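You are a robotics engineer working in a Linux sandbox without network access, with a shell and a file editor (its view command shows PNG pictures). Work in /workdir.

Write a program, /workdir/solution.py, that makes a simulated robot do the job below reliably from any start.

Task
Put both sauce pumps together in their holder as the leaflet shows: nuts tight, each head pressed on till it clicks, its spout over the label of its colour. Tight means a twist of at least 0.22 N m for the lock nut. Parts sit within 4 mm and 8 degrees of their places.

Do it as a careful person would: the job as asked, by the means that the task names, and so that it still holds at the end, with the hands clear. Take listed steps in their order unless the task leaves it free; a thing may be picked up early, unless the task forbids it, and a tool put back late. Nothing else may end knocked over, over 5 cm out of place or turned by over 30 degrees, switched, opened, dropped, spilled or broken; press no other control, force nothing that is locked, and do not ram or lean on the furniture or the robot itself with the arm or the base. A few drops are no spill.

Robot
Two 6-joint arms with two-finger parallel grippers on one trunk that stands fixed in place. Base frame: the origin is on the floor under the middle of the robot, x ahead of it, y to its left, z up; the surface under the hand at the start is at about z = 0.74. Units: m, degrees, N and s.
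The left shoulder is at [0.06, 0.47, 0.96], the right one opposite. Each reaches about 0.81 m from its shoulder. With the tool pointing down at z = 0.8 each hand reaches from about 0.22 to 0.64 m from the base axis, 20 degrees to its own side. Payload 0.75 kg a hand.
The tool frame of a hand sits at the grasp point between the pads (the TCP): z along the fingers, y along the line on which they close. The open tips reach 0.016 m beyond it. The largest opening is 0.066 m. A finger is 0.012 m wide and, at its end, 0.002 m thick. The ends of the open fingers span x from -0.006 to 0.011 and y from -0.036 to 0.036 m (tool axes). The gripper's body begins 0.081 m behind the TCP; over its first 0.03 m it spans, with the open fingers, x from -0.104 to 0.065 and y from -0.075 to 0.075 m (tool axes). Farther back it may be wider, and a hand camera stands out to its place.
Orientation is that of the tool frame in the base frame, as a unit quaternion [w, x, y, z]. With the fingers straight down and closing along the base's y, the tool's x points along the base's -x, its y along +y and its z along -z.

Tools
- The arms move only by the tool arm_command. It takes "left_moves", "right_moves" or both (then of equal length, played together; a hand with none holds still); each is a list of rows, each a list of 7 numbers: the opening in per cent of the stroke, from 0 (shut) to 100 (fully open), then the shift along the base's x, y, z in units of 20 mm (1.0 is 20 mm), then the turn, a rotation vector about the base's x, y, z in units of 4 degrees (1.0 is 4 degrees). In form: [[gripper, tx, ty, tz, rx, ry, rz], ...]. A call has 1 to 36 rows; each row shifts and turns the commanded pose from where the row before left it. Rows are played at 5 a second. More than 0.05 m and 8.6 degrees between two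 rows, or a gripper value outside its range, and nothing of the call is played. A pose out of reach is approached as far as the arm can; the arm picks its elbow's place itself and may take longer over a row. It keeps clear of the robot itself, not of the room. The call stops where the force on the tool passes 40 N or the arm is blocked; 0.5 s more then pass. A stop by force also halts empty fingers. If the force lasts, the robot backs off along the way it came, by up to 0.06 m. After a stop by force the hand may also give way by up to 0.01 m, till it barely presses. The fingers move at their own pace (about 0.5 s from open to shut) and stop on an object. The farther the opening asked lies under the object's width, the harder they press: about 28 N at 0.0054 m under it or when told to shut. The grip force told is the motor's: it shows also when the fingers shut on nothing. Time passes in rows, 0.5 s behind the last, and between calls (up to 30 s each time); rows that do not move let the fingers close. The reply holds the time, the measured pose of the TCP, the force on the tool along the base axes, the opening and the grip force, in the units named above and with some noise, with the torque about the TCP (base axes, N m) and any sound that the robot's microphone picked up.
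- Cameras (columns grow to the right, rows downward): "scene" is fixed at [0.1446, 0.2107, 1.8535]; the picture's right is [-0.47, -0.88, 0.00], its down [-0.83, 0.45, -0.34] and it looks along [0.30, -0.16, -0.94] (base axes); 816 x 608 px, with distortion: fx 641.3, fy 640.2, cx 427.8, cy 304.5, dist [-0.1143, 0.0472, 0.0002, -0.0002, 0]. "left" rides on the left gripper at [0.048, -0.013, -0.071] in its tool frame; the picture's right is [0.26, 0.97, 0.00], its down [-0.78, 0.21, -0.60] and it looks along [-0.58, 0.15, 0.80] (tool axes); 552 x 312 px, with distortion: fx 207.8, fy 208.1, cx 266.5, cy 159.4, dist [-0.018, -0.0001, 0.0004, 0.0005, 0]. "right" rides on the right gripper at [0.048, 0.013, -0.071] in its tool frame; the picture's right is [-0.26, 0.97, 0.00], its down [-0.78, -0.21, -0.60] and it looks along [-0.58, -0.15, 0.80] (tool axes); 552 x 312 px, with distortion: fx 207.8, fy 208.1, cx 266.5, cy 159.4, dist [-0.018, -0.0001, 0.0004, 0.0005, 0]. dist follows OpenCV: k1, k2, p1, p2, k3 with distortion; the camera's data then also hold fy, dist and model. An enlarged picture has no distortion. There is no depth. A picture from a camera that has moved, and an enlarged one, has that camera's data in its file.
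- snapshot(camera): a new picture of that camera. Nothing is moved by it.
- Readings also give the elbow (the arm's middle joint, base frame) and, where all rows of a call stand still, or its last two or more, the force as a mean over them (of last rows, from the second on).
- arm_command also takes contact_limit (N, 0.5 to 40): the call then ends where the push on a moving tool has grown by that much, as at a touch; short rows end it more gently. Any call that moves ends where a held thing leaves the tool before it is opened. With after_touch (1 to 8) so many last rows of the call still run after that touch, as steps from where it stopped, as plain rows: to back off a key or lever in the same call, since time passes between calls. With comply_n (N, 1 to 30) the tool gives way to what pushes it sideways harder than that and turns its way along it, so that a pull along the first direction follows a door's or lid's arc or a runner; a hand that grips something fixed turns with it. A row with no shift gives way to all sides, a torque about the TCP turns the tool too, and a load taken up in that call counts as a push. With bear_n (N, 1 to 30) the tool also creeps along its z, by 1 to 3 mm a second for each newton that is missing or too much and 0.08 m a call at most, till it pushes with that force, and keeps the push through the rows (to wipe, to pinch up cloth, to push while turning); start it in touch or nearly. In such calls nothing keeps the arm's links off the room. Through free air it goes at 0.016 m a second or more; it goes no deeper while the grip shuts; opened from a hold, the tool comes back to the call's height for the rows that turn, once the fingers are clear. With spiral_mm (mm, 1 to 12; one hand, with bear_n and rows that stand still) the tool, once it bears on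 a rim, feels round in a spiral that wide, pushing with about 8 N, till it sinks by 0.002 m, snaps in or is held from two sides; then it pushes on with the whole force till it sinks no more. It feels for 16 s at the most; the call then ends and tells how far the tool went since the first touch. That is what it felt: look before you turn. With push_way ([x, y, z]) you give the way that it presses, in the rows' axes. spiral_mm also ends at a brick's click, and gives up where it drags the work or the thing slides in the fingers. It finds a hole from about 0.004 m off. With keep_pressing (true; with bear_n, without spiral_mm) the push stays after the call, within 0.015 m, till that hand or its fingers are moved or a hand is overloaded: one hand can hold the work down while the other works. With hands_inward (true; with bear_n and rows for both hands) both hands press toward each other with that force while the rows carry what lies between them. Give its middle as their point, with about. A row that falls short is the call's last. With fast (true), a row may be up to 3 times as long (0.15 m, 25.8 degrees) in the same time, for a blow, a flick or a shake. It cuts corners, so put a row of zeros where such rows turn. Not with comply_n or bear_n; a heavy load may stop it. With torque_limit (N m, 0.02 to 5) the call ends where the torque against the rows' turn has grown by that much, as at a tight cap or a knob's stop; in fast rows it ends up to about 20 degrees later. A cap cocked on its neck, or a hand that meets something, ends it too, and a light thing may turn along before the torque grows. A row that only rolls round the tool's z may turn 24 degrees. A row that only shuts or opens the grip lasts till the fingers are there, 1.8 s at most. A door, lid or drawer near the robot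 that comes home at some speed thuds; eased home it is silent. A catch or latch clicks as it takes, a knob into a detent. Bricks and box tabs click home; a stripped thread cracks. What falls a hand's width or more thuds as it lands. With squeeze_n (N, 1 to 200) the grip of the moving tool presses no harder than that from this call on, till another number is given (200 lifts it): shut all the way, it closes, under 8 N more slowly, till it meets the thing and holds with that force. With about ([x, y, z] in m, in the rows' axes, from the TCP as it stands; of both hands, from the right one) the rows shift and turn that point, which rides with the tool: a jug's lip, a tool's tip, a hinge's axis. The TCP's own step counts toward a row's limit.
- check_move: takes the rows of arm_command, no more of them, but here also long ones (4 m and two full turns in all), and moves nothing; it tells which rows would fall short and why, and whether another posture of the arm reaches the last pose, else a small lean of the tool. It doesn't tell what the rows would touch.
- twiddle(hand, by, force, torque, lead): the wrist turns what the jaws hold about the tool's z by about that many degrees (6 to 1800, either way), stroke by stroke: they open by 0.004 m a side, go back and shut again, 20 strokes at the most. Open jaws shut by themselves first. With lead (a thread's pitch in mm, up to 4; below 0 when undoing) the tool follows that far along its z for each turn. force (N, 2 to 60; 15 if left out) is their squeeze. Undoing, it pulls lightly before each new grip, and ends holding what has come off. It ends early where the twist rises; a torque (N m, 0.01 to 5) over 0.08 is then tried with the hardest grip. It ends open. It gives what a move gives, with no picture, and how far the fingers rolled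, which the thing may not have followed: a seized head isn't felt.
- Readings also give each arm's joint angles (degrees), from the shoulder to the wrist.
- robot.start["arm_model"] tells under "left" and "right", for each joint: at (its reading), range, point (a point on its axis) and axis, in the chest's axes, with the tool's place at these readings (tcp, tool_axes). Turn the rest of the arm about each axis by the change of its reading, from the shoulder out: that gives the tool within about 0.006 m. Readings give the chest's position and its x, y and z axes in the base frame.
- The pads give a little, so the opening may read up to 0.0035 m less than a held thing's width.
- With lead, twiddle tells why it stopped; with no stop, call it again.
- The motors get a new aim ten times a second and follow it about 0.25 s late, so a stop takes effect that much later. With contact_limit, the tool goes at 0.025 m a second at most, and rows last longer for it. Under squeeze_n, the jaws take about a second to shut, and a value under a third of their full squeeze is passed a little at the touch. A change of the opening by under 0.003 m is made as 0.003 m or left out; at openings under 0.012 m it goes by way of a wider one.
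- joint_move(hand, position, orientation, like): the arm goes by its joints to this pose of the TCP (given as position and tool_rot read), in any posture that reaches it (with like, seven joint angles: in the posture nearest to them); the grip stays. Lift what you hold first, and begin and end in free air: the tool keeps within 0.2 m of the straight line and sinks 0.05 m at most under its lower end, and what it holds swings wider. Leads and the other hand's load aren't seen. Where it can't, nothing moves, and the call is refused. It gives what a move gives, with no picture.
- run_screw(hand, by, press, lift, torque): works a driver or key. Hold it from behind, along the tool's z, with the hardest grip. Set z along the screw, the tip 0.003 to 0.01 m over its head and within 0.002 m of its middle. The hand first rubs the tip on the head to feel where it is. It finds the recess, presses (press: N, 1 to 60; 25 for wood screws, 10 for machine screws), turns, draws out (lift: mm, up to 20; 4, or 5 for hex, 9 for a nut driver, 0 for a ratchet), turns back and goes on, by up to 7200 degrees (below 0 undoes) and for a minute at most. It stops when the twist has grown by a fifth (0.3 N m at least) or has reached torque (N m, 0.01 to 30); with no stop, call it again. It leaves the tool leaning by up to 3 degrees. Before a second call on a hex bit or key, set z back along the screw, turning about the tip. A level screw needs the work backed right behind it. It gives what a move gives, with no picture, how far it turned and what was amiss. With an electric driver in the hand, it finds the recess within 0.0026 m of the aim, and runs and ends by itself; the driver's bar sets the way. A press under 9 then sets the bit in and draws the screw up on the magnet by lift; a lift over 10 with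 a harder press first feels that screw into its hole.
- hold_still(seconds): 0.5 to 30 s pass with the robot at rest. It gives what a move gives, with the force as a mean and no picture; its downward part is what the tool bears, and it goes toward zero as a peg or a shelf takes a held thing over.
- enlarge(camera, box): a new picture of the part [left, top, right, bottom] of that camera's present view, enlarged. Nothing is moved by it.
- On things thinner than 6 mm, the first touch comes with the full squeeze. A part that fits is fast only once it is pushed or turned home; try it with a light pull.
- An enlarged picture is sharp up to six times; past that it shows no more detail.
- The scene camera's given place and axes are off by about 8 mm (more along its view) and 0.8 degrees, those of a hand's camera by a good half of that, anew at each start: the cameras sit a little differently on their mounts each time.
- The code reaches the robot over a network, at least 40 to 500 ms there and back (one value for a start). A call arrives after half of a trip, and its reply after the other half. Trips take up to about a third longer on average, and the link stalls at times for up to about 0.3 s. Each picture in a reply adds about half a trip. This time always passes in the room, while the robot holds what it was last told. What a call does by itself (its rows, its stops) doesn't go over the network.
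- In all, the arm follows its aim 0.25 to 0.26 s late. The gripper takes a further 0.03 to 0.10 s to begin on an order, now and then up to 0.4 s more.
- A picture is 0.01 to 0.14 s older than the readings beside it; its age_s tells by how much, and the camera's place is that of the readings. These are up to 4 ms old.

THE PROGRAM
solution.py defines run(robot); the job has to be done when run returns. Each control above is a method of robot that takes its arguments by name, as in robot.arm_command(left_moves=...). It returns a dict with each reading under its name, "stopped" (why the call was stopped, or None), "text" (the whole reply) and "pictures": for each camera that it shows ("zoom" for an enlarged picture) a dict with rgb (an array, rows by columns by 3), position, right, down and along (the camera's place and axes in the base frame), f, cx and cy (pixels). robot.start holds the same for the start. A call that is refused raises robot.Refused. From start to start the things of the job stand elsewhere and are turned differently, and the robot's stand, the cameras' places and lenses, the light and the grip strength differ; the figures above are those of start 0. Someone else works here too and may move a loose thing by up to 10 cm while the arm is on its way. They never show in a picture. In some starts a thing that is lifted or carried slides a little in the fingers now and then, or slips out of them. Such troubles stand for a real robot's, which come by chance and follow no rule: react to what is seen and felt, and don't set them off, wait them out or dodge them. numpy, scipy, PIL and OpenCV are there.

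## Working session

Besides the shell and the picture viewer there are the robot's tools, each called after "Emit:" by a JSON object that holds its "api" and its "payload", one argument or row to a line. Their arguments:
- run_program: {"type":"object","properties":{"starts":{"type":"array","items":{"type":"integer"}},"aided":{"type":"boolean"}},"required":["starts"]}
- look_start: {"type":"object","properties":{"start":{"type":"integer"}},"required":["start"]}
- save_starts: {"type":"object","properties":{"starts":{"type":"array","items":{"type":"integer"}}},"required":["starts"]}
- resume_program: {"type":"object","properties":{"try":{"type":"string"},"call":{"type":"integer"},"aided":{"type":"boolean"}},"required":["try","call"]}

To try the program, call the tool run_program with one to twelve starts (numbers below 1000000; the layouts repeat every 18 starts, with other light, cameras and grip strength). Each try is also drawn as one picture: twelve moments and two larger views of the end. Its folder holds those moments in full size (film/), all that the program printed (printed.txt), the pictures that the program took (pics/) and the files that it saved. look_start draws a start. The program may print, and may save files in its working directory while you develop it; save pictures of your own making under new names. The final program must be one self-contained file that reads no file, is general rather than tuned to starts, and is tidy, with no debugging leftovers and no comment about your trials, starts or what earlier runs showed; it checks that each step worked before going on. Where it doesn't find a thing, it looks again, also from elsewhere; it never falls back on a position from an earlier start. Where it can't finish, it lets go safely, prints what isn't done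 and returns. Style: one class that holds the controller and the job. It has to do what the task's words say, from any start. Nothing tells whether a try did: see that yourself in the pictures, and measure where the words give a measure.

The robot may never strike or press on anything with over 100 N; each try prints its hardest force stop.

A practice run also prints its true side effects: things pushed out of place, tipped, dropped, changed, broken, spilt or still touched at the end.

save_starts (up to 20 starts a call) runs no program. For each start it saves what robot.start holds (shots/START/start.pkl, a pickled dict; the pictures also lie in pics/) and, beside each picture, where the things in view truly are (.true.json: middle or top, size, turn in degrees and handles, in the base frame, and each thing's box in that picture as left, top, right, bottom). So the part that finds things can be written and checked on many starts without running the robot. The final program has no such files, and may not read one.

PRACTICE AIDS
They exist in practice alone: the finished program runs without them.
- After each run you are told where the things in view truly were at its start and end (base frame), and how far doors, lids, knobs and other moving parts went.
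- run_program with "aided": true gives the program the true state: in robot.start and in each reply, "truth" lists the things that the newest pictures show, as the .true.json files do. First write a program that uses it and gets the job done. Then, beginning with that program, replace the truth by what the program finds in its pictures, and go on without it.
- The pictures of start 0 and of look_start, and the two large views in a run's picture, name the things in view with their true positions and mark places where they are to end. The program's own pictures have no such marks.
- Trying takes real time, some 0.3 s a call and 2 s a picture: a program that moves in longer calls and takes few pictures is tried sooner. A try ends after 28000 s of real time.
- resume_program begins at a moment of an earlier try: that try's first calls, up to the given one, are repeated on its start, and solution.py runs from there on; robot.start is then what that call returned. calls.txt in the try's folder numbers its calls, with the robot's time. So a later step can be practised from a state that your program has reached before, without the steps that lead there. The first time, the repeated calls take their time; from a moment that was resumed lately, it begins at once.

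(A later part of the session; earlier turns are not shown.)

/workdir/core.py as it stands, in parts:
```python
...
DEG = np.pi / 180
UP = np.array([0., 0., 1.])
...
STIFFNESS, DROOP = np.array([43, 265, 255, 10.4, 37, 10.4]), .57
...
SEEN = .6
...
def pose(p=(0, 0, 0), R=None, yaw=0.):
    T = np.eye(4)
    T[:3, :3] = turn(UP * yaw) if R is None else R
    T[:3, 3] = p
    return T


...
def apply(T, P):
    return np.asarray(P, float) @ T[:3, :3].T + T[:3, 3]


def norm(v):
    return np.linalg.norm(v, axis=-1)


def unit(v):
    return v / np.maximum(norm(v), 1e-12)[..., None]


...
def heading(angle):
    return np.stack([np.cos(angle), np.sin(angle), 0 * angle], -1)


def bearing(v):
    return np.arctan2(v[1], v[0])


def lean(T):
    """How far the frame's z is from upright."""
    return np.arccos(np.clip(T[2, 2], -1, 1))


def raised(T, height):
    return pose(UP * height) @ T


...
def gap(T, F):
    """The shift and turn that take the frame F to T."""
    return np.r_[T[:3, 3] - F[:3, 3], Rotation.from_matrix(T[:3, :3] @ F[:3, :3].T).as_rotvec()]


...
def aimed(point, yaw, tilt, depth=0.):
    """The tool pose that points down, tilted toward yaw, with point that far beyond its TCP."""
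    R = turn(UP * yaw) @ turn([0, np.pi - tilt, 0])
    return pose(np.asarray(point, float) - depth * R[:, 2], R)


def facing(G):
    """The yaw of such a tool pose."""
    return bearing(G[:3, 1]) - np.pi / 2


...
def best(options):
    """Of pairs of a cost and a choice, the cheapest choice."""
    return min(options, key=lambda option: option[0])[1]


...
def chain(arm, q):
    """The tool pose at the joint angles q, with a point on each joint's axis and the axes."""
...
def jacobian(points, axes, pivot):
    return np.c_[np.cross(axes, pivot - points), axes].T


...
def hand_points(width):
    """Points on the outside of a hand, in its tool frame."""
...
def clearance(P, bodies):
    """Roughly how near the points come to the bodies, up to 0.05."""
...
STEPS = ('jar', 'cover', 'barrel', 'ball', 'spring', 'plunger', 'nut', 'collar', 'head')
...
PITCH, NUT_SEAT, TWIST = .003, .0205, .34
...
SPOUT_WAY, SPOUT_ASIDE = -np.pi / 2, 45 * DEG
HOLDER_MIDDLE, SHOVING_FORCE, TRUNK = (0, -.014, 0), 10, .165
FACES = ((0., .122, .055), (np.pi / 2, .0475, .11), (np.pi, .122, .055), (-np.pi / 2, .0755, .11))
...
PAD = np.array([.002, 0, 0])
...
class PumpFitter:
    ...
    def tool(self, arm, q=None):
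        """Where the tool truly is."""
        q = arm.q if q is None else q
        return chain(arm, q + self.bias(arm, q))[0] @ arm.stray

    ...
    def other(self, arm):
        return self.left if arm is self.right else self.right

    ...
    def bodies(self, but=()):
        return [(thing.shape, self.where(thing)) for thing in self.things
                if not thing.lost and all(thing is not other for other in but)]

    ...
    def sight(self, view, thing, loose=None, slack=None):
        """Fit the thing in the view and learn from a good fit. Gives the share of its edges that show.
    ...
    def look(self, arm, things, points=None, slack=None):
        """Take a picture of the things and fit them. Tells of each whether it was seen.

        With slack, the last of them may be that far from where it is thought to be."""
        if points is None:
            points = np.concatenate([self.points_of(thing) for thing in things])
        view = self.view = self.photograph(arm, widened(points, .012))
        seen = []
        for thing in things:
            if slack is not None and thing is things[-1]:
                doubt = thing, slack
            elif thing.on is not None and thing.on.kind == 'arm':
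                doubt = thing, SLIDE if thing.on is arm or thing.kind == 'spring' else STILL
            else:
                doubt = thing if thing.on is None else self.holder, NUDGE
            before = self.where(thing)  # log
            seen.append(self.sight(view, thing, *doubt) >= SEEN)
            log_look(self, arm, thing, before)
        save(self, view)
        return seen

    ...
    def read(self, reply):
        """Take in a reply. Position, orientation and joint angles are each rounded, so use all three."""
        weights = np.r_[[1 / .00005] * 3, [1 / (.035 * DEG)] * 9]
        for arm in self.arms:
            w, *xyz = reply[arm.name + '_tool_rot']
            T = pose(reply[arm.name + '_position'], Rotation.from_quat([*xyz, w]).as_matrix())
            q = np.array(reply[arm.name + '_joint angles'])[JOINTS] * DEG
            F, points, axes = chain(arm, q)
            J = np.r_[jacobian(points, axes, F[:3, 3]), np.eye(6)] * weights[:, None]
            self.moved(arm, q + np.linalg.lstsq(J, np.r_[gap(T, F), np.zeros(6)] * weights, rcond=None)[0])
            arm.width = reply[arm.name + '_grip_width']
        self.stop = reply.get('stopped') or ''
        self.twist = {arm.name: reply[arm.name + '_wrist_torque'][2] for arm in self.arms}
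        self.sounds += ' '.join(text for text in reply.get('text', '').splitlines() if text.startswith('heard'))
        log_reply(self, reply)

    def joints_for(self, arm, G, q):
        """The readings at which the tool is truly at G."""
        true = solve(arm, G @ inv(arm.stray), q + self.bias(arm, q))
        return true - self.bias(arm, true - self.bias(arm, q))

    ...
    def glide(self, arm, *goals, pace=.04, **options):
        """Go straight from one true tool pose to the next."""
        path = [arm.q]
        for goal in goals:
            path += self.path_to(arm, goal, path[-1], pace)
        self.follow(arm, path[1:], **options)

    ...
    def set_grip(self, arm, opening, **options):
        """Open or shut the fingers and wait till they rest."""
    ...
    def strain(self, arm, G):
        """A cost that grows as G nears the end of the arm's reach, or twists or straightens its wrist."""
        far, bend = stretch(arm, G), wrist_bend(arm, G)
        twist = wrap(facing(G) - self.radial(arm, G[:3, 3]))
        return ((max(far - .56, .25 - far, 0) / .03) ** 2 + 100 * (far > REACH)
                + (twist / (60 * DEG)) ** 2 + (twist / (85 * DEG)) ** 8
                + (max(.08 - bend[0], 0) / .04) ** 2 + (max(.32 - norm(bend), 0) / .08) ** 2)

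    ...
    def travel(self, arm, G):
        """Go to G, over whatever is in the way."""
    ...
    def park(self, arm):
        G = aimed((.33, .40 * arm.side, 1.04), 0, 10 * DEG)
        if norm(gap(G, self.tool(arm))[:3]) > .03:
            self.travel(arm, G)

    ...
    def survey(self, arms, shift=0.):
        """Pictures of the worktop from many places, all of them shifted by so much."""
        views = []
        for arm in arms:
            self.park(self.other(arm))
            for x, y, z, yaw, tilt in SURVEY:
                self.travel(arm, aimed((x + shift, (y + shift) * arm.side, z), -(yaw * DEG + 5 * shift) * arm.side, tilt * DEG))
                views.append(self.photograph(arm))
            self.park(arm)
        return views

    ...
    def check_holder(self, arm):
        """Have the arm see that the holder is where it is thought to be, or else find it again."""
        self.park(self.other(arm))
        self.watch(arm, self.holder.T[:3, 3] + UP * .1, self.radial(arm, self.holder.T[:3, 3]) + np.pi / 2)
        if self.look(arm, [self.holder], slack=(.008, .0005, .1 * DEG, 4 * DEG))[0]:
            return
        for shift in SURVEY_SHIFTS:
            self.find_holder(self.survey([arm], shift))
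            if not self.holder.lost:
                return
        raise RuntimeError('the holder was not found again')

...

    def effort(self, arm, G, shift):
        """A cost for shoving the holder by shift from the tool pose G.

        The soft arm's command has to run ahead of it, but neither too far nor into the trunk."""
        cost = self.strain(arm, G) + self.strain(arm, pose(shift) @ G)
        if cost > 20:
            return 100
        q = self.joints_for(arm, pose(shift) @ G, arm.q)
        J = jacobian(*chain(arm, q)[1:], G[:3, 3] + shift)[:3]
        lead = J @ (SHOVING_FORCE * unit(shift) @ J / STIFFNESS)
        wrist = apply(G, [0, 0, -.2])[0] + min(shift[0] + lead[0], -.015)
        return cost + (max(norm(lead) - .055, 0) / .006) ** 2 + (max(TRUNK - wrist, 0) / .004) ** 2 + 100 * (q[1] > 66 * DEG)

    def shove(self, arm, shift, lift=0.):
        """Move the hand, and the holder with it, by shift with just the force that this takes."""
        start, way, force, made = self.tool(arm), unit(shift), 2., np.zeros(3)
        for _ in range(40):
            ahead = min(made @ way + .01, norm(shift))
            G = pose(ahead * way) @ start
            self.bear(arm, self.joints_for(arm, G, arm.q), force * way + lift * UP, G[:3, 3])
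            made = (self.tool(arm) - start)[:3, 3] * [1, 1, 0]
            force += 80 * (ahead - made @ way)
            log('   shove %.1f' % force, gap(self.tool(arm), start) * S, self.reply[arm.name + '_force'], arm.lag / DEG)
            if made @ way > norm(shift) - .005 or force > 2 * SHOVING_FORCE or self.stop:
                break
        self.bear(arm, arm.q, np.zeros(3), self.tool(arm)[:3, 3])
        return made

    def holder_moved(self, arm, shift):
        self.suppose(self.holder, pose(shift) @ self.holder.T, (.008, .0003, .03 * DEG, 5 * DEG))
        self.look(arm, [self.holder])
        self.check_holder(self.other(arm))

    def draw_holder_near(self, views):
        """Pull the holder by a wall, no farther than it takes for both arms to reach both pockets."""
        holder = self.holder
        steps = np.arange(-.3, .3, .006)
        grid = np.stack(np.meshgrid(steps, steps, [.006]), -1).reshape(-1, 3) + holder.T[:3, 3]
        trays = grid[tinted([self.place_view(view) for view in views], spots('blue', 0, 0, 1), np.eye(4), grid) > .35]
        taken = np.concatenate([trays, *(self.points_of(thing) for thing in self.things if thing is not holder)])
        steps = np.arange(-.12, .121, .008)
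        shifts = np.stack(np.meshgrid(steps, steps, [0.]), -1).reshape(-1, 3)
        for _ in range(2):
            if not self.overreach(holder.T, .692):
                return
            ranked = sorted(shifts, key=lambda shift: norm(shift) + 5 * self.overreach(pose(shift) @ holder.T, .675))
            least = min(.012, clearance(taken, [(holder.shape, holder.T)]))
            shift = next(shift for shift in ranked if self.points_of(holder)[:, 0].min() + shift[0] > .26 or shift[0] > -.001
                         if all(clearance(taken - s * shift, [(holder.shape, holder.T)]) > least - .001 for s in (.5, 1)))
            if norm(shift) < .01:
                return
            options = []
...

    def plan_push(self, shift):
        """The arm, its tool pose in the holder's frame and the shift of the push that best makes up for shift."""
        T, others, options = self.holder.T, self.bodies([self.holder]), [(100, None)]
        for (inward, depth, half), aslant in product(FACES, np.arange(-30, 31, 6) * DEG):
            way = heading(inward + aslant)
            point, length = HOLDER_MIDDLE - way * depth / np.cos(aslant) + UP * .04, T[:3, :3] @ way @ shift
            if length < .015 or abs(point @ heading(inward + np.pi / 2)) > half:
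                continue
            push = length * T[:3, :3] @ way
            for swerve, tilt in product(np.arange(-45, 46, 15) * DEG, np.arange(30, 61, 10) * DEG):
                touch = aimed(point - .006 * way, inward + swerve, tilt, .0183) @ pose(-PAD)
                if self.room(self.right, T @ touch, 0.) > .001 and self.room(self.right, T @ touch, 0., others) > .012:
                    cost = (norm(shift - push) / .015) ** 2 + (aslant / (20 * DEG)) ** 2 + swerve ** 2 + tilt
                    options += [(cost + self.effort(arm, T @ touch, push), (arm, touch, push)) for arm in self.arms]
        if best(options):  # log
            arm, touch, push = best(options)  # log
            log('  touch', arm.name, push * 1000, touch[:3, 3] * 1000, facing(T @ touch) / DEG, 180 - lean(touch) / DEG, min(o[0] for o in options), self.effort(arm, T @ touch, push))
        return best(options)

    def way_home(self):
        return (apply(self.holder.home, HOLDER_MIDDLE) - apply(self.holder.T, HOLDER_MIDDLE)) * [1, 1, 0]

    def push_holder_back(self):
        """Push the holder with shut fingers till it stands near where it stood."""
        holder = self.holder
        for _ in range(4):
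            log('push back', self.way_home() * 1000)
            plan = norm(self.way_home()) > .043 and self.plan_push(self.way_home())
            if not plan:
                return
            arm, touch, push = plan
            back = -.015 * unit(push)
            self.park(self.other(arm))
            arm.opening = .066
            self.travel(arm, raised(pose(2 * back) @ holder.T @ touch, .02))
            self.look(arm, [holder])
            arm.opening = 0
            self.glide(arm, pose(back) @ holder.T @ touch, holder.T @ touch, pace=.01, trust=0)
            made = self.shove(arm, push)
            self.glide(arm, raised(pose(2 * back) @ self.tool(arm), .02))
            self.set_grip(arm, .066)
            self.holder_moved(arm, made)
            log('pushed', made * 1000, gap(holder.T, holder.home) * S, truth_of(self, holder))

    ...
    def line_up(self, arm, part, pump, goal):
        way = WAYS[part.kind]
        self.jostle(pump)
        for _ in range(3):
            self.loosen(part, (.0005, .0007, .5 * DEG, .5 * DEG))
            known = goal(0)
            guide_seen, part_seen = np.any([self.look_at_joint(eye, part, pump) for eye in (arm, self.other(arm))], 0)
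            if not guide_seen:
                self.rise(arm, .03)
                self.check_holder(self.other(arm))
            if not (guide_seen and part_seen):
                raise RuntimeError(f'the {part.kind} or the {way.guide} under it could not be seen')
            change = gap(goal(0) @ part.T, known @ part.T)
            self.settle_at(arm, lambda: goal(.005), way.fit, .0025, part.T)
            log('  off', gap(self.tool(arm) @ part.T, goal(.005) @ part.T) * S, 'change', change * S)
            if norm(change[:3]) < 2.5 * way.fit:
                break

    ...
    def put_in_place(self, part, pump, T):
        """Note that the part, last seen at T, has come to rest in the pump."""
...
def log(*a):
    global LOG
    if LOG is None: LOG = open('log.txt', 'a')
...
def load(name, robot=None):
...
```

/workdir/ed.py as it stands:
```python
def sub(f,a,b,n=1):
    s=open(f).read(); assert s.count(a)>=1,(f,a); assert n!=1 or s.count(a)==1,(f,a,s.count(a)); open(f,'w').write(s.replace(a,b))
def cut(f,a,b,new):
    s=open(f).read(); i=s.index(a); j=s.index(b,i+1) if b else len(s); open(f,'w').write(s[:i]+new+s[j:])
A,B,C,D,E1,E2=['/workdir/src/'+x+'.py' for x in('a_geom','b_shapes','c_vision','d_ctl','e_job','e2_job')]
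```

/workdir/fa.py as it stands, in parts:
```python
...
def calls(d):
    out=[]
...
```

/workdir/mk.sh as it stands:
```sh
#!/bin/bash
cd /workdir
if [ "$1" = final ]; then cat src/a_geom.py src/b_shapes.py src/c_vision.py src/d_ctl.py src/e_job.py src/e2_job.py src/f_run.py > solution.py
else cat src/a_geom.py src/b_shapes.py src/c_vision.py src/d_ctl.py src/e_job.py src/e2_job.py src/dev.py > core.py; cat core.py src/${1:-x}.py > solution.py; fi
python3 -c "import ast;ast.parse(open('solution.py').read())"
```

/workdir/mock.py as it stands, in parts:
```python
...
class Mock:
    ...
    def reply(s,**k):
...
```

```bash
cd /workdir; cat > /tmp/e1.py <<'EOF'
from ed import *
cut(E2, "    def effort(self", "    def shove(self", '''    def effort(self, arm, G, shift):
        """A cost for shoving the holder by shift from the tool pose G.

        The soft arm's command has to run ahead of it, but neither too far nor into the trunk."""
        cost = self.strain(arm, G) + self.strain(arm, pose(shift) @ G)
        if cost > 20:
            return 100
        q = self.joints_for(arm, pose(shift) @ G, arm.q)
        J = jacobian(*chain(arm, q)[1:], G[:3, 3] + shift)[:3]
        lead = J @ (SHOVING_FORCE * unit(shift) @ J / STIFFNESS)
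        rear = apply(G, np.r_[hand_points(0.), [[0, 0, -.2]]])[:, 0].min() + min(shift[0] + lead[0], -.005)
        return cost + (max(norm(lead) - .05, 0) / .006) ** 2 + (max(TRUNK - rear, 0) / .005) ** 2 + 100 * (q[1] > 66 * DEG)

''')
cut(E2, "    def plan_push(self", "    def way_home", '''    def plan_push(self, shift):
        """The arm, its tool pose in the holder's frame and the shift of the push that best makes up for shift.

        The fingertips slide on the holder's sides, so it can only be pushed square to one of them."""
        T, others, options = self.holder.T, self.bodies([self.holder]), [(100, None)]
        for inward, point in FACES:
            way = T[:3, :3] @ heading(inward)
            push = way * (way @ shift)
            for swerve, tilt in product(np.arange(-60, 61, 15) * DEG, np.arange(20, 61, 5) * DEG):
                touch = aimed(point - .008 * heading(inward), inward + swerve, tilt, .0183) @ pose(-PAD)
                hand = apply(T @ touch, hand_points(0.))
                if way @ shift > .015 and clearance(hand, self.bodies()) > .002 and clearance(hand, others) > .012:
                    cost = (norm(shift - push) / .03) ** 2 + swerve ** 2 + tilt
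                    options += [(cost + self.effort(arm, T @ touch, push), (arm, touch, push)) for arm in self.arms]
        if best(options):  # log
            arm, touch, push = best(options)  # log
            log('  touch', arm.name, push * 1000, (T @ touch)[:3, 3] * 1000, facing(T @ touch) / DEG, 180 - lean(touch) / DEG, min(o[0] for o in options), self.effort(arm, T @ touch, push))
        return best(options)

''')
cut(E2, "            arm, touch, push = plan\n", "            log('pushed'", '''            arm, touch, push = plan
            self.park(self.other(arm))
            self.check_holder(arm)
            arm.opening = 0
            self.travel(arm, pose(-.008 * unit(push)) @ holder.T @ touch)
            made = self.shove(arm, push + .016 * unit(push)) @ unit(push) - .014
            self.glide(arm, raised(pose(-.02 * unit(push)) @ self.tool(arm), .02))
            self.set_grip(arm, .066)
            self.holder_moved(arm, max(made, 0) * unit(push))
''')
sub(E2, "made * 1000, gap(holder.T, holder.home) * S, truth_of", "made, gap(holder.T, holder.home) * S, truth_of")
sub(E2, "            self.park(self.other(arm))\n            self.check_holder(arm)\n", "            self.check_holder(arm)\n")
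sub(E2, "        for _ in range(2):\n            if not self.overreach", "        for _ in range(3):\n            if not self.overreach")
cut(D, "HOLDER_MIDDLE, SH", "WALLS =", '''HOLDER_MIDDLE, SHOVING_FORCE, TRUNK = (0, -.014, 0), 10, .15
FACES = ((0., (-.122, -.014, .045)), (np.pi / 2, (0, -.0615, .045)), (np.pi, (.122, -.014, .045)), (-np.pi / 2, (0, .0615, .045)))
''')
sub(D, "        self.stop = reply.get('stopped') or ''\n", "        lines = reply.get('text', '').splitlines()\n        self.stop = reply.get('stopped') or ' '.join(text for text in lines if 'would meet' in text)\n")
sub(D, "for text in reply.get('text', '').splitlines() if text.startswith('heard')", "for text in lines if text.startswith('heard')")
EOF
python3 - <<'EOF'
import sys; sys.path.insert(0,'/workdir'); exec(open('/tmp/e1.py').read())
EOF
cat > ap.sh <<'EOF'
#!/bin/bash
cd /workdir; python3 -c "
import sys; sys.path.insert(0,'/workdir'); exec(open('/tmp/e1.py').read())" && ./mk.sh $1
EOF
chmod +x ap.sh; ./mk.sh
cat > t1.py <<'EOF'
import core
from core import *
core.log=print
for s in (181,184,191,192,195,197):
    job,_=load('runs/031_start%d/found.pkl'%s)
    for pump in job.pumps:
        for k in STEPS:
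            k=pump.colour+' head' if k=='head' else k
            part=[p for p in job.parts[k] if p.home is None][0]
            job.put_in_place(part,pump,job.holder.T@pose(yaw=-np.pi/2))
            if k=='nut': part.T=pose(UP*NUT_SEAT)
    for a in job.arms: a.q=job.joints_for(a,aimed((.33,.4*a.side,1.04),0,10*DEG),a.q)
    print(s, job.way_home()*1000, bearing(job.holder.T[:,0])/DEG)
    for _ in range(3):
        if norm(job.way_home())<.043: break
        p=job.plan_push(job.way_home())
        if not p: print('none'); break
        job.holder.T=pose(p[2])@job.holder.T
    print('   left', job.way_home()*1000)
EOF
python3 t1.py; python3 - <<'EOF'
import fa,glob
for d in sorted(glob.glob('runs/029_*')):
    for c in fa.calls(d):
        for l in c[3]['text'].split('\n'):
            if 'out of reach' in l: print(d[-3:],c[0],l[:200])
EOF
```

```text
181 [115.89  10.68  -0.  ] 71.76771076854253
  touch left [101.37 -33.39   0.03] [311.84  89.66 801.1 ] -33.23228881974795 35.00000000000003 3.3846717418698873 0.31287048663590433
  touch right [14.52 44.07  0.  ] [ 455.19 -104.39  801.86] 56.767710147784605 30.0 0.6848081809505555 0.09267048536641025
   left [ 0. -0. -0.]
184 [44.43  9.8  -0.  ] -21.077357439351285
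  touch left [ 35.4  -13.64  -0.  ] [298.69 108.7  802.17] -21.07735749963029 30.0 1.8731251359122854 0.6482716401913707
   left [ 9.03 23.44 -0.  ]
191 [121.85  26.76   0.  ] -90.74824701817595
  touch left [121.48  -1.59   0.09] [321.67  48.83 797.01] -0.7482470181759477 54.999999999999986 5.823571713204646 3.9706466137949095
   left [ 0.37 28.35 -0.  ]
192 [81.54 14.44 -0.  ] 25.47326005110714
  touch right [72.07 34.33 -0.  ] [277.8    4.15 801.65] 40.4732600967402 30.0 4.898701291483411 3.767044239028073
   left [  9.48 -19.89  -0.  ]
195 [67.12 24.17 -0.  ] 83.05696642236204
  touch left [63.24 -7.7   0.03] [330.1   58.65 801.22] -21.943031322186712 35.00000000000003 2.4673564564654606 0.6423269472637613
   left [ 3.88 31.87 -0.  ]
197 [54.13 73.43 -0.  ] 5.325356080313513
  touch right [-6.32 67.8  -0.  ] [436.36 -33.71 795.98] -264.6746439196865 59.999999999999986 11.27401245171 6.130941833160761
  touch left [60.45  5.64  0.  ] [286.76  93.31 801.93] -9.674643980444094 30.0 1.7986668227193499 1.2065291261505364
   left [ 0.  0. -0.]
181 872 left hand out of reach, approached as far as the arm can: row 18 (row 18: the arm would meet the robot's body; short by 0.006 m and 0.0 degrees)
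181 874 left hand out of reach, approached as far as the arm can: row 1 (row 1: the arm would meet the robot's body; short by 0.006 m and 1.0 degrees)
181 886 left hand out of reach, approached as far as the arm can: row 8 (row 8: the arm would meet the robot's body; short by 0.015 m and 2.0 degrees)
```

```bash
cd /workdir; for s in 181 190 191 195 196; do sed -n '/mark collar/,$p' runs/029_start$s/log.txt | grep "look.*holder" | cut -c1-120 | head -8; echo; done
```

```text
   look 780 l holder 0.92 n208 s1.3 [-0.4  0.1 -0.  -0.  -0.1  0.5] T[-3 2 -2 y-0 t0 z0.740]
   look 849 l holder 0.96 n150 s1.5 [ 0.3  0.5 -0.1 -0.1 -0.  -1.4] T[-3 2 -1 y0 t0 z0.740]
   look 873 l holder 0.91 n99 s2.3 [ 0.6  0.6 -0.2 -0.  -0.2  0.6] T[-3 1 -1 y-0 t0 z0.740]
   look 922 l holder 0.69 n89 s2.0 [9.4 1.3 0.1 0.  0.  0. ] T[-65 -99 -1 y-10 t0 z0.740]
   look 925 r holder 0.39 n147 s1.5  T[-65 -99 -1 y-10 t0 z0.740]
   look 944 l holder 0.94 n89 s3.7 [ 1.4 -1.   0.   0.5  0.2  1.9] T[-2 2 -0 y-2 t0 z0.740]
   look 958 l holder 0.90 n56 s2.7 [ 16.1 -10.7  -0.2   0.   -0.    1.1] T[-31 -7 -0 y0 t0 z0.740]
   look 961 r holder 0.84 n142 s3.5 [-25.6  -6.6   0.1  -0.   -0.    0. ] T[-5 -0 -0 y0 t0 z0.740]

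   look 685 l holder 0.89 n189 s1.4 [-0.4  0.4 -0.1 -0.   0.   0.5] T[3 1 -1 y0 t0 z0.740]
   look 740 r holder 0.93 n144 s1.5 [-0.3  0.3  0.   0.  -0.1 -0.2] T[3 1 -1 y1 t0 z0.740]
   look 766 r holder 0.95 n144 s1.2 [-0.5  0.2  0.   0.  -0.1  0.1] T[2 0 -1 y1 t0 z0.740]
   look 790 l holder 0.89 n190 s1.3 [-0.8 -0.1 -0.  -0.   0.   0.7] T[3 1 -0 y0 t0 z0.740]

   look 732 l holder 0.89 n206 s2.1 [-0.1  0.2  0.1  0.   0.4  0.7] T[1 -1 -1 y-1 t0 z0.740]
   look 800 r holder 0.84 n191 s2.2 [ 0.6  1.   0.1  0.2 -0.3 -0.5] T[1 -2 -0 y-1 t0 z0.740]
   look 825 r holder 0.83 n82 s1.8 [ 0.9  0.8  0.1 -0.  -0.1 -0.3] T[0 -2 -0 y-0 t0 z0.740]
   look 862 r holder 0.91 n94 s1.5 [ 5.  -8.   0.   0.  -0.1  2.3] T[-23 -24 -0 y2 t0 z0.740]
   look 865 l holder 0.89 n188 s3.7 [-21.  -18.4  -0.1   0.    0.    2.1] T[-2 -5 -0 y-0 t0 z0.740]
   look 867 l holder 0.93 n211 s0.7 [-0.5 -0.3  0.   0.  -0.1  0. ] T[-2 -4 -0 y-0 t0 z0.740]
   look 892 r holder 0.89 n225 s1.3 [-0.7 -0.3  0.   0.1 -0.1 -0.3] T[-0 -6 -0 y-0 t0 z0.740]

   look 673 l holder 0.98 n146 s1.9 [-0.8  0.3 -0.1 -0.  -0.1  0.7] T[-6 -3 -2 y-1 t0 z0.740]
   look 728 r holder 0.93 n177 s1.0 [-0.2  0.2 -0.   0.  -0.  -0.3] T[-6 -4 -1 y-1 t0 z0.740]
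   look 752 l holder 0.93 n101 s2.4 [ 0.1 -0.1 -0.2 -0.  -0.1  0.7] T[-5 -5 -1 y-1 t0 z0.740]
   look 849 l holder 0.70 n81 s2.9 [ 6.4 21.   0.  -0.  -0.   1.2] T[-7 -4 -1 y-3 t0 z0.740]
   look 852 r holder 0.87 n138 s0.6 [-1.6  1.1 -0.   0.  -0.  -1.9] T[-6 -4 -1 y-1 t0 z0.740]
   look 854 r holder 0.87 n182 s0.9 [ 0.   0.2  0.   0.  -0.  -0.1] T[-6 -4 -1 y-1 t0 z0.740]
   look 883 l holder 0.94 n190 s1.3 [-0.8  0.6  0.  -0.  -0.   0.7] T[-5 -3 -1 y-1 t0 z0.740]

   look 636 l holder 0.96 n109 s1.9 [-1.3  0.  -0.1 -0.   0.   0.4] T[1 0 -0 y-0 t0 z0.740]
   look 694 l holder 0.91 n186 s1.6 [-0.6  0.  -0.   0.  -0.   0.5] T[2 0 -0 y-1 t0 z0.740]
   look 696 l holder 0.89 n188 s0.8 [ 0.1  0.3  0.   0.  -0.  -0. ] T[2 0 -0 y-1 t0 z0.740]
   look 711 l holder 0.96 n115 s1.0 [-0.2 -0.  -0.1 -0.   0.  -0. ] T[3 0 -0 y-0 t0 z0.740]
```

```bash
cd /workdir; cat > /tmp/e1.py <<'EOF'
from ed import *
sub(D, '''Take a picture of the things and fit them. Tells of each whether it was seen.

        With slack''', '''Take a picture of the things and fit them. Gives for each the share of it seen, or 0 if too little.

        With slack''')
sub(D, "            seen.append(self.sight(view, thing, *doubt) >= SEEN)\n", "            support = self.sight(view, thing, *doubt)\n            seen.append(support * (support >= SEEN))\n")
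sub(E2, "slack=(.008, .0005, .1 * DEG, 4 * DEG))[0]:\n            return", "slack=(.008, .0005, .1 * DEG, 4 * DEG))[0] > .8:\n            return")
sub(E2, "        self.look(arm, [self.holder])\n        self.check_holder(self.other(arm))\n", "        self.check_holder(self.other(arm))\n")
EOF
./ap.sh pb
```

```text
Traceback (most recent call last):
  File "<string>", line 2, in <module>
    import sys; sys.path.insert(0,'/workdir'); exec(open('/tmp/e1.py').read())
                                               ~~~~^^^^^^^^^^^^^^^^^^^^^^^^^^^
  File "<string>", line 8, in <module>
  File "/workdir/ed.py", line 2, in sub
    s=open(f).read(); assert s.count(a)>=1,(f,a); assert n!=1 or s.count(a)==1,(f,a,s.count(a)); open(f,'w').write(s.replace(a,b))
                             ^^^^^^^^^^^^^
AssertionError: ('/workdir/src/e2_job.py', 'slack=(.008, .0005, .1 * DEG, 4 * DEG))[0]:\n            return')
```

Emit:
{"api": "run_program", "payload": {
  "starts": [199,209,210,213,215],
  "aided": true
}}

```text
start 199: the program ran to its end; ended at 1936 s after 819 calls; force stops 0; side effects: none; picture: runs/032_start199/film.png
truly, at the start (base frame, m): sauce pump holder middle [0.525, 0.066, 0.787], turned 73.0 degrees; square sauce jar middle [0.548, 0.48, 0.8], turned -87.0 degrees; jar cover middle [0.44, 0.45, 0.76], turned 6.0 degrees; pump barrel middle [0.585, -0.141, 0.808], turned -90.0 degrees; pump plunger middle [0.602, -0.401, 0.79], turned -100.0 degrees; return spring middle [0.51, -0.141, 0.775], turned -90.0 degrees; valve ball middle [0.44, -0.141, 0.753], turned -90.0 degrees; portion collar middle [0.365, -0.141, 0.752], turned -90.0 degrees; square sauce jar middle [0.556, 0.344, 0.8], turned -87.0 degrees; jar cover middle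 [0.406, 0.336, 0.76], turned -87.0 degrees; pump barrel middle [0.585, -0.206, 0.808], turned -90.0 degrees; pump plunger middle [0.566, -0.301, 0.795], turned 142.0 degrees; return spring middle [0.51, -0.206, 0.775], turned -90.0 degrees; valve ball middle [0.44, -0.206, 0.753], turned -90.0 degrees; portion collar middle [0.365, -0.206, 0.752], turned -90.0 degrees; lock nut middle [0.5, -0.263, 0.757], turned -90.0 degrees
truly, at the end (base frame, m): sauce pump holder middle [0.513, 0.033, 0.787], turned 80.0 degrees; square sauce jar middle [0.476, -0.022, 0.807], turned -102.0 degrees; jar cover middle [0.476, -0.021, 0.868], turned -12.0 degrees; pump barrel middle [0.477, -0.021, 0.831], turned -57.0 degrees; pump plunger middle [0.477, -0.021, 0.906], turned 58.0 degrees; valve ball middle [0.477, -0.021, 0.779], turned 12.0 degrees; portion collar middle [0.496, 0.095, 0.906], turned -137.0 degrees; square sauce jar middle [0.496, 0.096, 0.807], turned -101.0 degrees; jar cover middle [0.496, 0.096, 0.868], turned -102.0 degrees; pump plunger middle [0.496, 0.096, 0.906], turned -55.0 degrees; valve ball middle [0.496, 0.096, 0.779], turned -68.0 degrees; portion collar middle [0.477, -0.021, 0.906], turned -90.0 degrees; lock nut middle [0.476, -0.021, 0.886], turned -76.0 degrees; red pump head middle [0.51, -0.029, 0.957], turned 77.0 degrees; lock nut middle [0.496, 0.096, 0.886], turned -91.0 degrees; yellow pump head middle [0.532, 0.089, 0.957], turned 80.0 degrees
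Both pumps are put together.

start 209: the program ran to its end; ended at 1963 s after 875 calls; force stops 3, the hardest at 42 N; side effects: none; picture: runs/032_start209/film.png
truly, at the start (base frame, m): sauce pump holder middle [0.502, 0.069, 0.787], turned -88.0 degrees; square sauce jar middle [0.506, 0.494, 0.8], turned 54.0 degrees; jar cover middle [0.377, 0.458, 0.76], turned -94.0 degrees; pump barrel middle [0.585, -0.141, 0.808], turned -90.0 degrees; pump plunger middle [0.556, -0.284, 0.795], turned 41.0 degrees; return spring middle [0.51, -0.141, 0.775], turned -90.0 degrees; valve ball middle [0.44, -0.141, 0.753], turned -90.0 degrees; portion collar middle [0.365, -0.141, 0.752], turned -90.0 degrees; square sauce jar middle [0.586, 0.35, 0.8], turned -133.0 degrees; jar cover middle [0.42, 0.341, 0.76], turned -85.0 degrees; pump barrel middle [0.585, -0.206, 0.808], turned -90.0 degrees; pump plunger middle [0.611, -0.415, 0.79], turned -63.0 degrees; return spring middle [0.51, -0.206, 0.775], turned -90.0 degrees; valve ball middle [0.44, -0.206, 0.753], turned -90.0 degrees; portion collar middle [0.365, -0.206, 0.752], turned -90.0 degrees; lock nut middle [0.5, -0.263, 0.757], turned -90.0 degrees
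truly, at the end (base frame, m): sauce pump holder middle [0.389, 0.046, 0.787], turned -93.0 degrees; square sauce jar middle [0.418, 0.104, 0.807], turned -4.0 degrees; jar cover middle [0.418, 0.104, 0.868], turned 174.0 degrees; pump barrel middle [0.411, -0.016, 0.831], turned -71.0 degrees; pump plunger middle [0.419, 0.105, 0.906], turned 7.0 degrees; valve ball middle [0.411, -0.016, 0.779], turned -114.0 degrees; portion collar middle [0.418, 0.105, 0.906], turned -112.0 degrees; square sauce jar middle [0.411, -0.016, 0.807], turned 176.0 degrees; jar cover middle [0.411, -0.016, 0.868], turned -95.0 degrees; pump plunger middle [0.411, -0.016, 0.906], turned -23.0 degrees; valve ball middle [0.418, 0.104, 0.779], turned 55.0 degrees; portion collar middle [0.411, -0.016, 0.906], turned -101.0 degrees; lock nut middle [0.411, -0.016, 0.886], turned -88.0 degrees; red pump head middle [0.384, 0.106, 0.957], turned -92.0 degrees; lock nut middle [0.418, 0.104, 0.886], turned -97.0 degrees; yellow pump head middle [0.516, 0.125, 0.754], turned -165.0 degrees
Stopped because the yellow head could not be seen. Not done: head of the yellow pump.

start 210: the program ran to its end; ended at 1812 s after 797 calls; force stops 0; side effects: none; picture: runs/032_start210/film.png
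truly, at the start (base frame, m): sauce pump holder middle [0.483, 0.066, 0.787], turned 24.0 degrees; square sauce jar middle [0.54, 0.449, 0.8], turned -85.0 degrees; jar cover middle [0.391, 0.434, 0.76], turned -85.0 degrees; pump barrel middle [0.535, -0.141, 0.808], turned -90.0 degrees; pump plunger middle [0.52, -0.315, 0.795], turned 79.0 degrees; return spring middle [0.46, -0.141, 0.775], turned -90.0 degrees; valve ball middle [0.39, -0.141, 0.753], turned -90.0 degrees; portion collar middle [0.315, -0.141, 0.752], turned -90.0 degrees; square sauce jar middle [0.57, 0.344, 0.8], turned 1.0 degrees; jar cover middle [0.404, 0.299, 0.76], turned -85.0 degrees; pump barrel middle [0.535, -0.206, 0.808], turned -90.0 degrees; pump plunger middle [0.561, -0.368, 0.795], turned 163.0 degrees; return spring middle [0.46, -0.206, 0.775], turned -90.0 degrees; valve ball middle [0.39, -0.206, 0.753], turned -90.0 degrees; portion collar middle [0.315, -0.206, 0.752], turned -90.0 degrees; lock nut middle [0.45, -0.263, 0.757], turned -90.0 degrees
truly, at the end (base frame, m): sauce pump holder middle [0.479, 0.083, 0.787], turned 30.0 degrees; square sauce jar middle [0.517, 0.136, 0.807], turned -151.0 degrees; jar cover middle [0.414, 0.077, 0.868], turned -153.0 degrees; pump plunger middle [0.517, 0.135, 0.906], turned 163.0 degrees; valve ball middle [0.414, 0.076, 0.779], turned -120.0 degrees; portion collar middle [0.517, 0.135, 0.906], turned -132.0 degrees; square sauce jar middle [0.414, 0.077, 0.807], turned -62.0 degrees; jar cover middle [0.517, 0.136, 0.868], turned -63.0 degrees; pump plunger middle [0.414, 0.076, 0.906], turned -137.0 degrees; return spring middle [0.414, 0.076, 0.826], turned -56.0 degrees; valve ball middle [0.517, 0.135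, 0.779], turned -59.0 degrees; portion collar middle [0.414, 0.076, 0.906], turned -111.0 degrees; lock nut middle [0.517, 0.136, 0.886], turned -34.0 degrees; red pump head middle [0.43, 0.046, 0.957], turned 29.0 degrees; lock nut middle [0.414, 0.077, 0.886], turned -38.0 degrees; yellow pump head middle [0.533, 0.105, 0.957], turned 28.0 degrees
Both pumps are put together.

start 213: the program ran to its end; ended at 928 s after 431 calls; force stops 0; side effects: none; picture: runs/032_start213/film.png
truly, at the start (base frame, m): sauce pump holder middle [0.496, 0.062, 0.787], turned 84.0 degrees; square sauce jar middle [0.55, 0.437, 0.8], turned -90.0 degrees; jar cover middle [0.399, 0.446, 0.76], turned -159.0 degrees; pump barrel middle [0.585, -0.141, 0.808], turned -90.0 degrees; pump plunger middle [0.616, -0.292, 0.795], turned 86.0 degrees; return spring middle [0.51, -0.141, 0.775], turned -90.0 degrees; valve ball middle [0.44, -0.141, 0.753], turned -90.0 degrees; portion collar middle [0.365, -0.141, 0.752], turned -90.0 degrees; square sauce jar middle [0.528, 0.327, 0.8], turned 179.0 degrees; jar cover middle [0.4, 0.301, 0.76], turned -90.0 degrees; pump barrel middle [0.585, -0.206, 0.808], turned -90.0 degrees; pump plunger middle [0.591, -0.421, 0.79], turned 158.0 degrees; return spring middle [0.51, -0.206, 0.775], turned -90.0 degrees; valve ball middle [0.44, -0.206, 0.753], turned -90.0 degrees; portion collar middle [0.365, -0.206, 0.752], turned -90.0 degrees; lock nut middle [0.5, -0.263, 0.757], turned -90.0 degrees
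truly, at the end (base frame, m): sauce pump holder middle [0.471, 0.063, 0.787], turned 84.0 degrees; square sauce jar middle [0.44, 0.005, 0.807], turned -96.0 degrees; jar cover middle [0.452, 0.123, 0.868], turned 174.0 degrees; pump barrel middle [0.441, 0.003, 0.831], turned -65.0 degrees; pump plunger middle [0.616, -0.292, 0.795], turned 86.0 degrees; return spring middle [0.559, -0.121, 0.76], turned -46.0 degrees; valve ball middle [0.441, 0.003, 0.779], turned -44.0 degrees; portion collar middle [0.365, -0.141, 0.752], turned -90.0 degrees; square sauce jar middle [0.452, 0.124, 0.807], turned 174.0 degrees; jar cover middle [0.441, 0.004, 0.868], turned -96.0 degrees; pump barrel middle [0.452, 0.123, 0.831], turned -79.0 degrees; pump plunger middle [0.591, -0.421, 0.79], turned 158.0 degrees; return spring middle [0.51, -0.206, 0.775], turned -90.0 degrees; valve ball middle [0.452, 0.123, 0.779], turned -87.0 degrees; portion collar middle [0.365, -0.206, 0.752], turned -90.0 degrees; lock nut middle [0.5, -0.263, 0.757], turned -90.0 degrees
Stopped because the spring caught on the barrel. Not done: spring of the red pump, spring of the yellow pump, plunger of the red pump, plunger of the yellow pump, nut of the red pump, nut of the yellow pump, collar of the red pump, collar of the yellow pump, head of the red pump, head of the yellow pump.

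start 215: the program ran to its end; ended at 1906 s after 851 calls; force stops 0; side effects: none; picture: runs/032_start215/film.png
truly, at the start (base frame, m): sauce pump holder middle [0.48, 0.096, 0.787], turned 6.0 degrees; square sauce jar middle [0.59, 0.49, 0.8], turned 171.0 degrees; jar cover middle [0.392, 0.478, 0.76], turned 107.0 degrees; pump barrel middle [0.574, -0.143, 0.808], turned -91.0 degrees; pump plunger middle [0.571, -0.278, 0.795], turned -91.0 degrees; return spring middle [0.499, -0.141, 0.775], turned -91.0 degrees; valve ball middle [0.429, -0.139, 0.753], turned -91.0 degrees; portion collar middle [0.354, -0.138, 0.752], turned -91.0 degrees; square sauce jar middle [0.532, 0.328, 0.8], turned -26.0 degrees; jar cover middle [0.402, 0.336, 0.76], turned -91.0 degrees; pump barrel middle [0.573, -0.208, 0.808], turned -91.0 degrees; pump plunger middle [0.577, -0.371, 0.795], turned 110.0 degrees; return spring middle [0.498, -0.206, 0.775], turned -91.0 degrees; valve ball middle [0.428, -0.204, 0.753], turned -91.0 degrees; portion collar middle [0.353, -0.203, 0.752], turned -91.0 degrees; lock nut middle [0.486, -0.263, 0.757], turned -91.0 degrees
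truly, at the end (base frame, m): sauce pump holder middle [0.422, 0.025, 0.787], turned 6.0 degrees; square sauce jar middle [0.36, 0.045, 0.807], turned 95.0 degrees; jar cover middle [0.36, 0.045, 0.868], turned 94.0 degrees; pump plunger middle [0.479, 0.059, 0.906], turned 15.0 degrees; return spring middle [0.36, 0.045, 0.826], turned -76.0 degrees; valve ball middle [0.36, 0.045, 0.779], turned -64.0 degrees; portion collar middle [0.479, 0.059, 0.906], turned -119.0 degrees; square sauce jar middle [0.479, 0.058, 0.807], turned -86.0 degrees; jar cover middle [0.479, 0.058, 0.868], turned -87.0 degrees; pump plunger middle [0.36, 0.045, 0.906], turned 156.0 degrees; return spring middle [0.479, 0.059, 0.826], turned -83.0 degrees; valve ball middle [0.479, 0.058, 0.779], turned -57.0 degrees; portion collar middle [0.36, 0.045, 0.906], turned -35.0 degrees; lock nut middle [0.36, 0.045, 0.886], turned -54.0 degrees; red pump head middle [0.362, 0.01, 0.957], turned 4.0 degrees; lock nut middle [0.479, 0.058, 0.886], turned -99.0 degrees
Stopped because the holder could not be pushed back to its place. Not done: the last checks.
```

```bash
cd /workdir; grep -n "support \* (support" src/d_ctl.py; grep -n "4 \* DEG))\[0\]" src/e_job.py; for s in 199 209 210 213 215; do echo == $s; grep -n "TROUBLE\|STOP\|HEARD\|Traceback\|^push\|touch\|^drag" runs/032_start$s/log.txt | cut -c1-220; done
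```

```text
279:            seen.append(support * (support >= SEEN))
113:        if self.look(arm, [self.holder], slack=(.008, .0005, .1 * DEG, 4 * DEG))[0]:
== 199
41:drag [-120.   -8.    0.] left [ 0.   27.29 91.28] least 0.012 1.9097406459155541
68:dragged [-120.97  -12.1     0.  ] [-117.49  -11.97    0.05] [-117.44  -12.05   -0.01    0.     -0.01   -1.34]
260:HEARD 264 None ['heard: thud'] 0.0659 0.0298
565:TROUBLE the collar caught on the plunger
617:HEARD 695 None ['heard: snap'] 0.0656 0.0362
663:HEARD 753 None ['heard: snap'] 0.0659 0.0365
680:push back [117.1   13.34  -0.  ]
681:  touch left [101.36 -33.83   0.12] [311.04  85.16 801.35] -33.45514690343652 35.00000000000003 3.6844147506558853 0.25841285149245863
710:pushed 0.10940660412228771 [-12.16 -36.32   0.46  -0.01  -0.24   6.8 ] T[-3 3 -1 y0 t0 z0.740]
711:push back [11.77 34.71 -0.  ]
== 209
34:drag [-120.  -24.    0.] right [ 42.29 -54.    91.28] least 0.012 9.698508929098729
60:dragged [-115.99  -22.11    0.  ] [-112.57  -25.77    0.  ] [-112.58  -25.68    0.05    0.     -0.01   -4.44]
65:TROUBLE the jar is not where it was
244:HEARD 265 None ['heard: thud'] 0.0655 0.0299
260:HEARD 284 None ['heard: thud'] 0.0655 0.0299
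594:HEARD 702 None ['heard: snap'] 0.0659 0.0364
625:STOP 742 stopped in row 9 (right hand): the held thing left the tool; the commanded pose is now the measured one ['heard: thud'] 0.0659 0.0
626:TROUBLE the yellow head slipped out of the fingers
634:TROUBLE the yellow head is not where it was
643:TROUBLE the yellow head is not where it was
654:STOP 810 stopped in row 10 (right hand): the force on the tool passed its limit at 42 N (the readings are from after the stop); the commanded pose is now the measured one [] 0.0659 0.056
655:STOP 813 stopped in row 11 (right hand): the force on the tool passed its limit at 42 N (the readings are from after the stop); the commanded pose is now the measured one [] 0.0659 0.056
656:STOP 815 stopped in row 12 (right hand): the force on the tool passed its limit at 40 N (the readings are from after the stop); the commanded pose is now the measured one [] 0.0659 0.056
688:HEARD 843 None ['heard: thud'] 0.0659 0.0562
692:TROUBLE the yellow head could not be seen
697:TROUBLE the yellow head could not be seen
702:TROUBLE the yellow head could not be seen
== 210
31:drag [-72. -16.   0.] left [ 0.   26.69 91.63] least 0.012 5.751276458771265
52:dragged [-68.95 -17.01   0.  ] [-66.51 -16.42   0.1 ] [-66.18 -16.62   0.08  -0.01   0.     4.6 ]
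222:HEARD 239 None ['heard: thud'] 0.0659 0.03
238:HEARD 256 None ['heard: thud'] 0.0659 0.03
311:TROUBLE the plunger caught on the barrel
594:HEARD 699 None ['heard: snap'] 0.0655 0.0363
634:HEARD 747 None ['heard: snap'] 0.0659 0.0363
645:push back [64.95 18.53 -0.  ]
646:  touch right [57.97 31.42 -0.04] [297.08  -7.18 802.09] 43.453898823864996 30.0 1.0042845721537803 0.17352879956859016
669:pushed 0.06779379593277207 [-4.93 13.7   0.3   0.05  0.01  5.59] T[-5 2 -1 y1 t0 z0.740]
670:push back [  3.71 -14.31  -0.  ]
== 213
39:drag [-80. -16.   0.] left [ 0.   27.83 90.83] least 0.012 6.3583788881681205
50:STOP 62 stopped in row 6 (left hand): the arm was blocked; the commanded pose is now the measured one [] 0.0269 0.066
54:dragged [-6.63  0.27  0.  ] [-5.5   1.49  0.04] [-5.53  1.54 -0.   -0.   -0.01  0.27]
55:drag [-80. -16.   0.] left [ 0.   27.83 90.83] least 0.012 6.06238737233574
67:STOP 93 stopped in row 4 (left hand): the arm was blocked; the commanded pose is now the measured one [] 0.0269 0.066
71:dragged [-5.68  0.26  0.  ] [-5.39  1.33  0.02] [-10.84   2.65   0.04  -0.    -0.01   0.58]
72:drag [-80. -16.   0.] left [ 0.   27.83 90.83] least 0.012 5.744412207121666
85:STOP 125 stopped in row 5 (left hand): the arm was blocked; the commanded pose is now the measured one [] 0.0269 0.066
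89:dragged [-13.47  -0.8    0.  ] [-13.21  -0.3    0.02] [-24.08   2.16   0.07  -0.    -0.01   0.61]
294:TROUBLE the spring caught on the barrel
311:TROUBLE the spring caught on the barrel
320:TROUBLE the spring caught on the barrel
330:TROUBLE the spring caught on the barrel
339:TROUBLE the spring caught on the barrel
348:TROUBLE the spring caught on the barrel
== 215
27:drag [-64. -72.   0.] right [-62.83 -54.    90.83] least 0.012 1.3883811183448043
47:dragged [-58.96 -72.43   0.  ] [-55.12 -74.75   0.13] [-55.22 -75.32   0.24   0.    -0.    -0.64]
216:HEARD 231 None ['heard: thud'] 0.066 0.0299
570:HEARD 691 None ['heard: snap'] 0.066 0.0364
609:HEARD 733 None ['heard: snap'] 0.066 0.0364
620:push back [57.85 76.48 -0.  ]
621:  touch right [-6.63 70.41 -0.19] [432.89 -34.44 797.73] -264.62123586530737 54.999999999999986 11.574354763779374 5.954118704687463
636:STOP 759 stopped in row 3 (right hand): the arm was blocked (hand on something outside); the commanded pose is now the measured one [] 0.066 0.0
640:pushed -0.0014552906639662012 [-58.74 -73.45   0.39  -0.08  -0.02  -0.24] T[-5 -2 -1 y0 t0 z0.740]
641:push back [58.8  73.45 -0.  ]
642:  touch right [-6.9  66.65 -0.12] [432.63 -32.41 796.31] -264.0907316108101 59.999999999999986 11.817760094051312 5.923158286678855
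657:STOP 784 stopped in row 4 (right hand): the arm was blocked (hand on something outside); the commanded pose is now the measured one [] 0.066 0.0
661:pushed -0.0019486719375054681 [-59.67 -72.63   0.36  -0.08  -0.02  -0.52] T[-4 -1 -1 y0 t0 z0.740]
662:push back [59.8  72.64 -0.  ]
663:  touch right [-6.51 66.1  -0.11] [431.19 -30.62 797.53] -264.3717420686219 54.999999999999986 11.800163065994592 5.906562247219477
677:STOP 808 stopped in row 6 (right hand): the arm was blocked (hand on something outside); the commanded pose is now the measured one [] 0.066 0.0
681:pushed -0.0026593184942473383 [-59.44 -71.66   0.32  -0.08  -0.03  -0.35] T[-4 -1 -1 y0 t0 z0.740]
682:push back [59.53 71.67 -0.  ]
683:  touch right [-6.59 64.96 -0.11] [431.76 -30.63 796.24] -264.2042916822102 59.999999999999986 11.862549265252248 5.907798225666785
697:STOP 832 stopped in row 6 (right hand): the arm was blocked (hand on something outside); the commanded pose is now the measured one [] 0.066 0.0
701:pushed -0.001448167108768569 [-58.78 -70.82   0.28  -0.08  -0.03  -0.04] T[-5 -2 -1 y-0 t0 z0.740]
```

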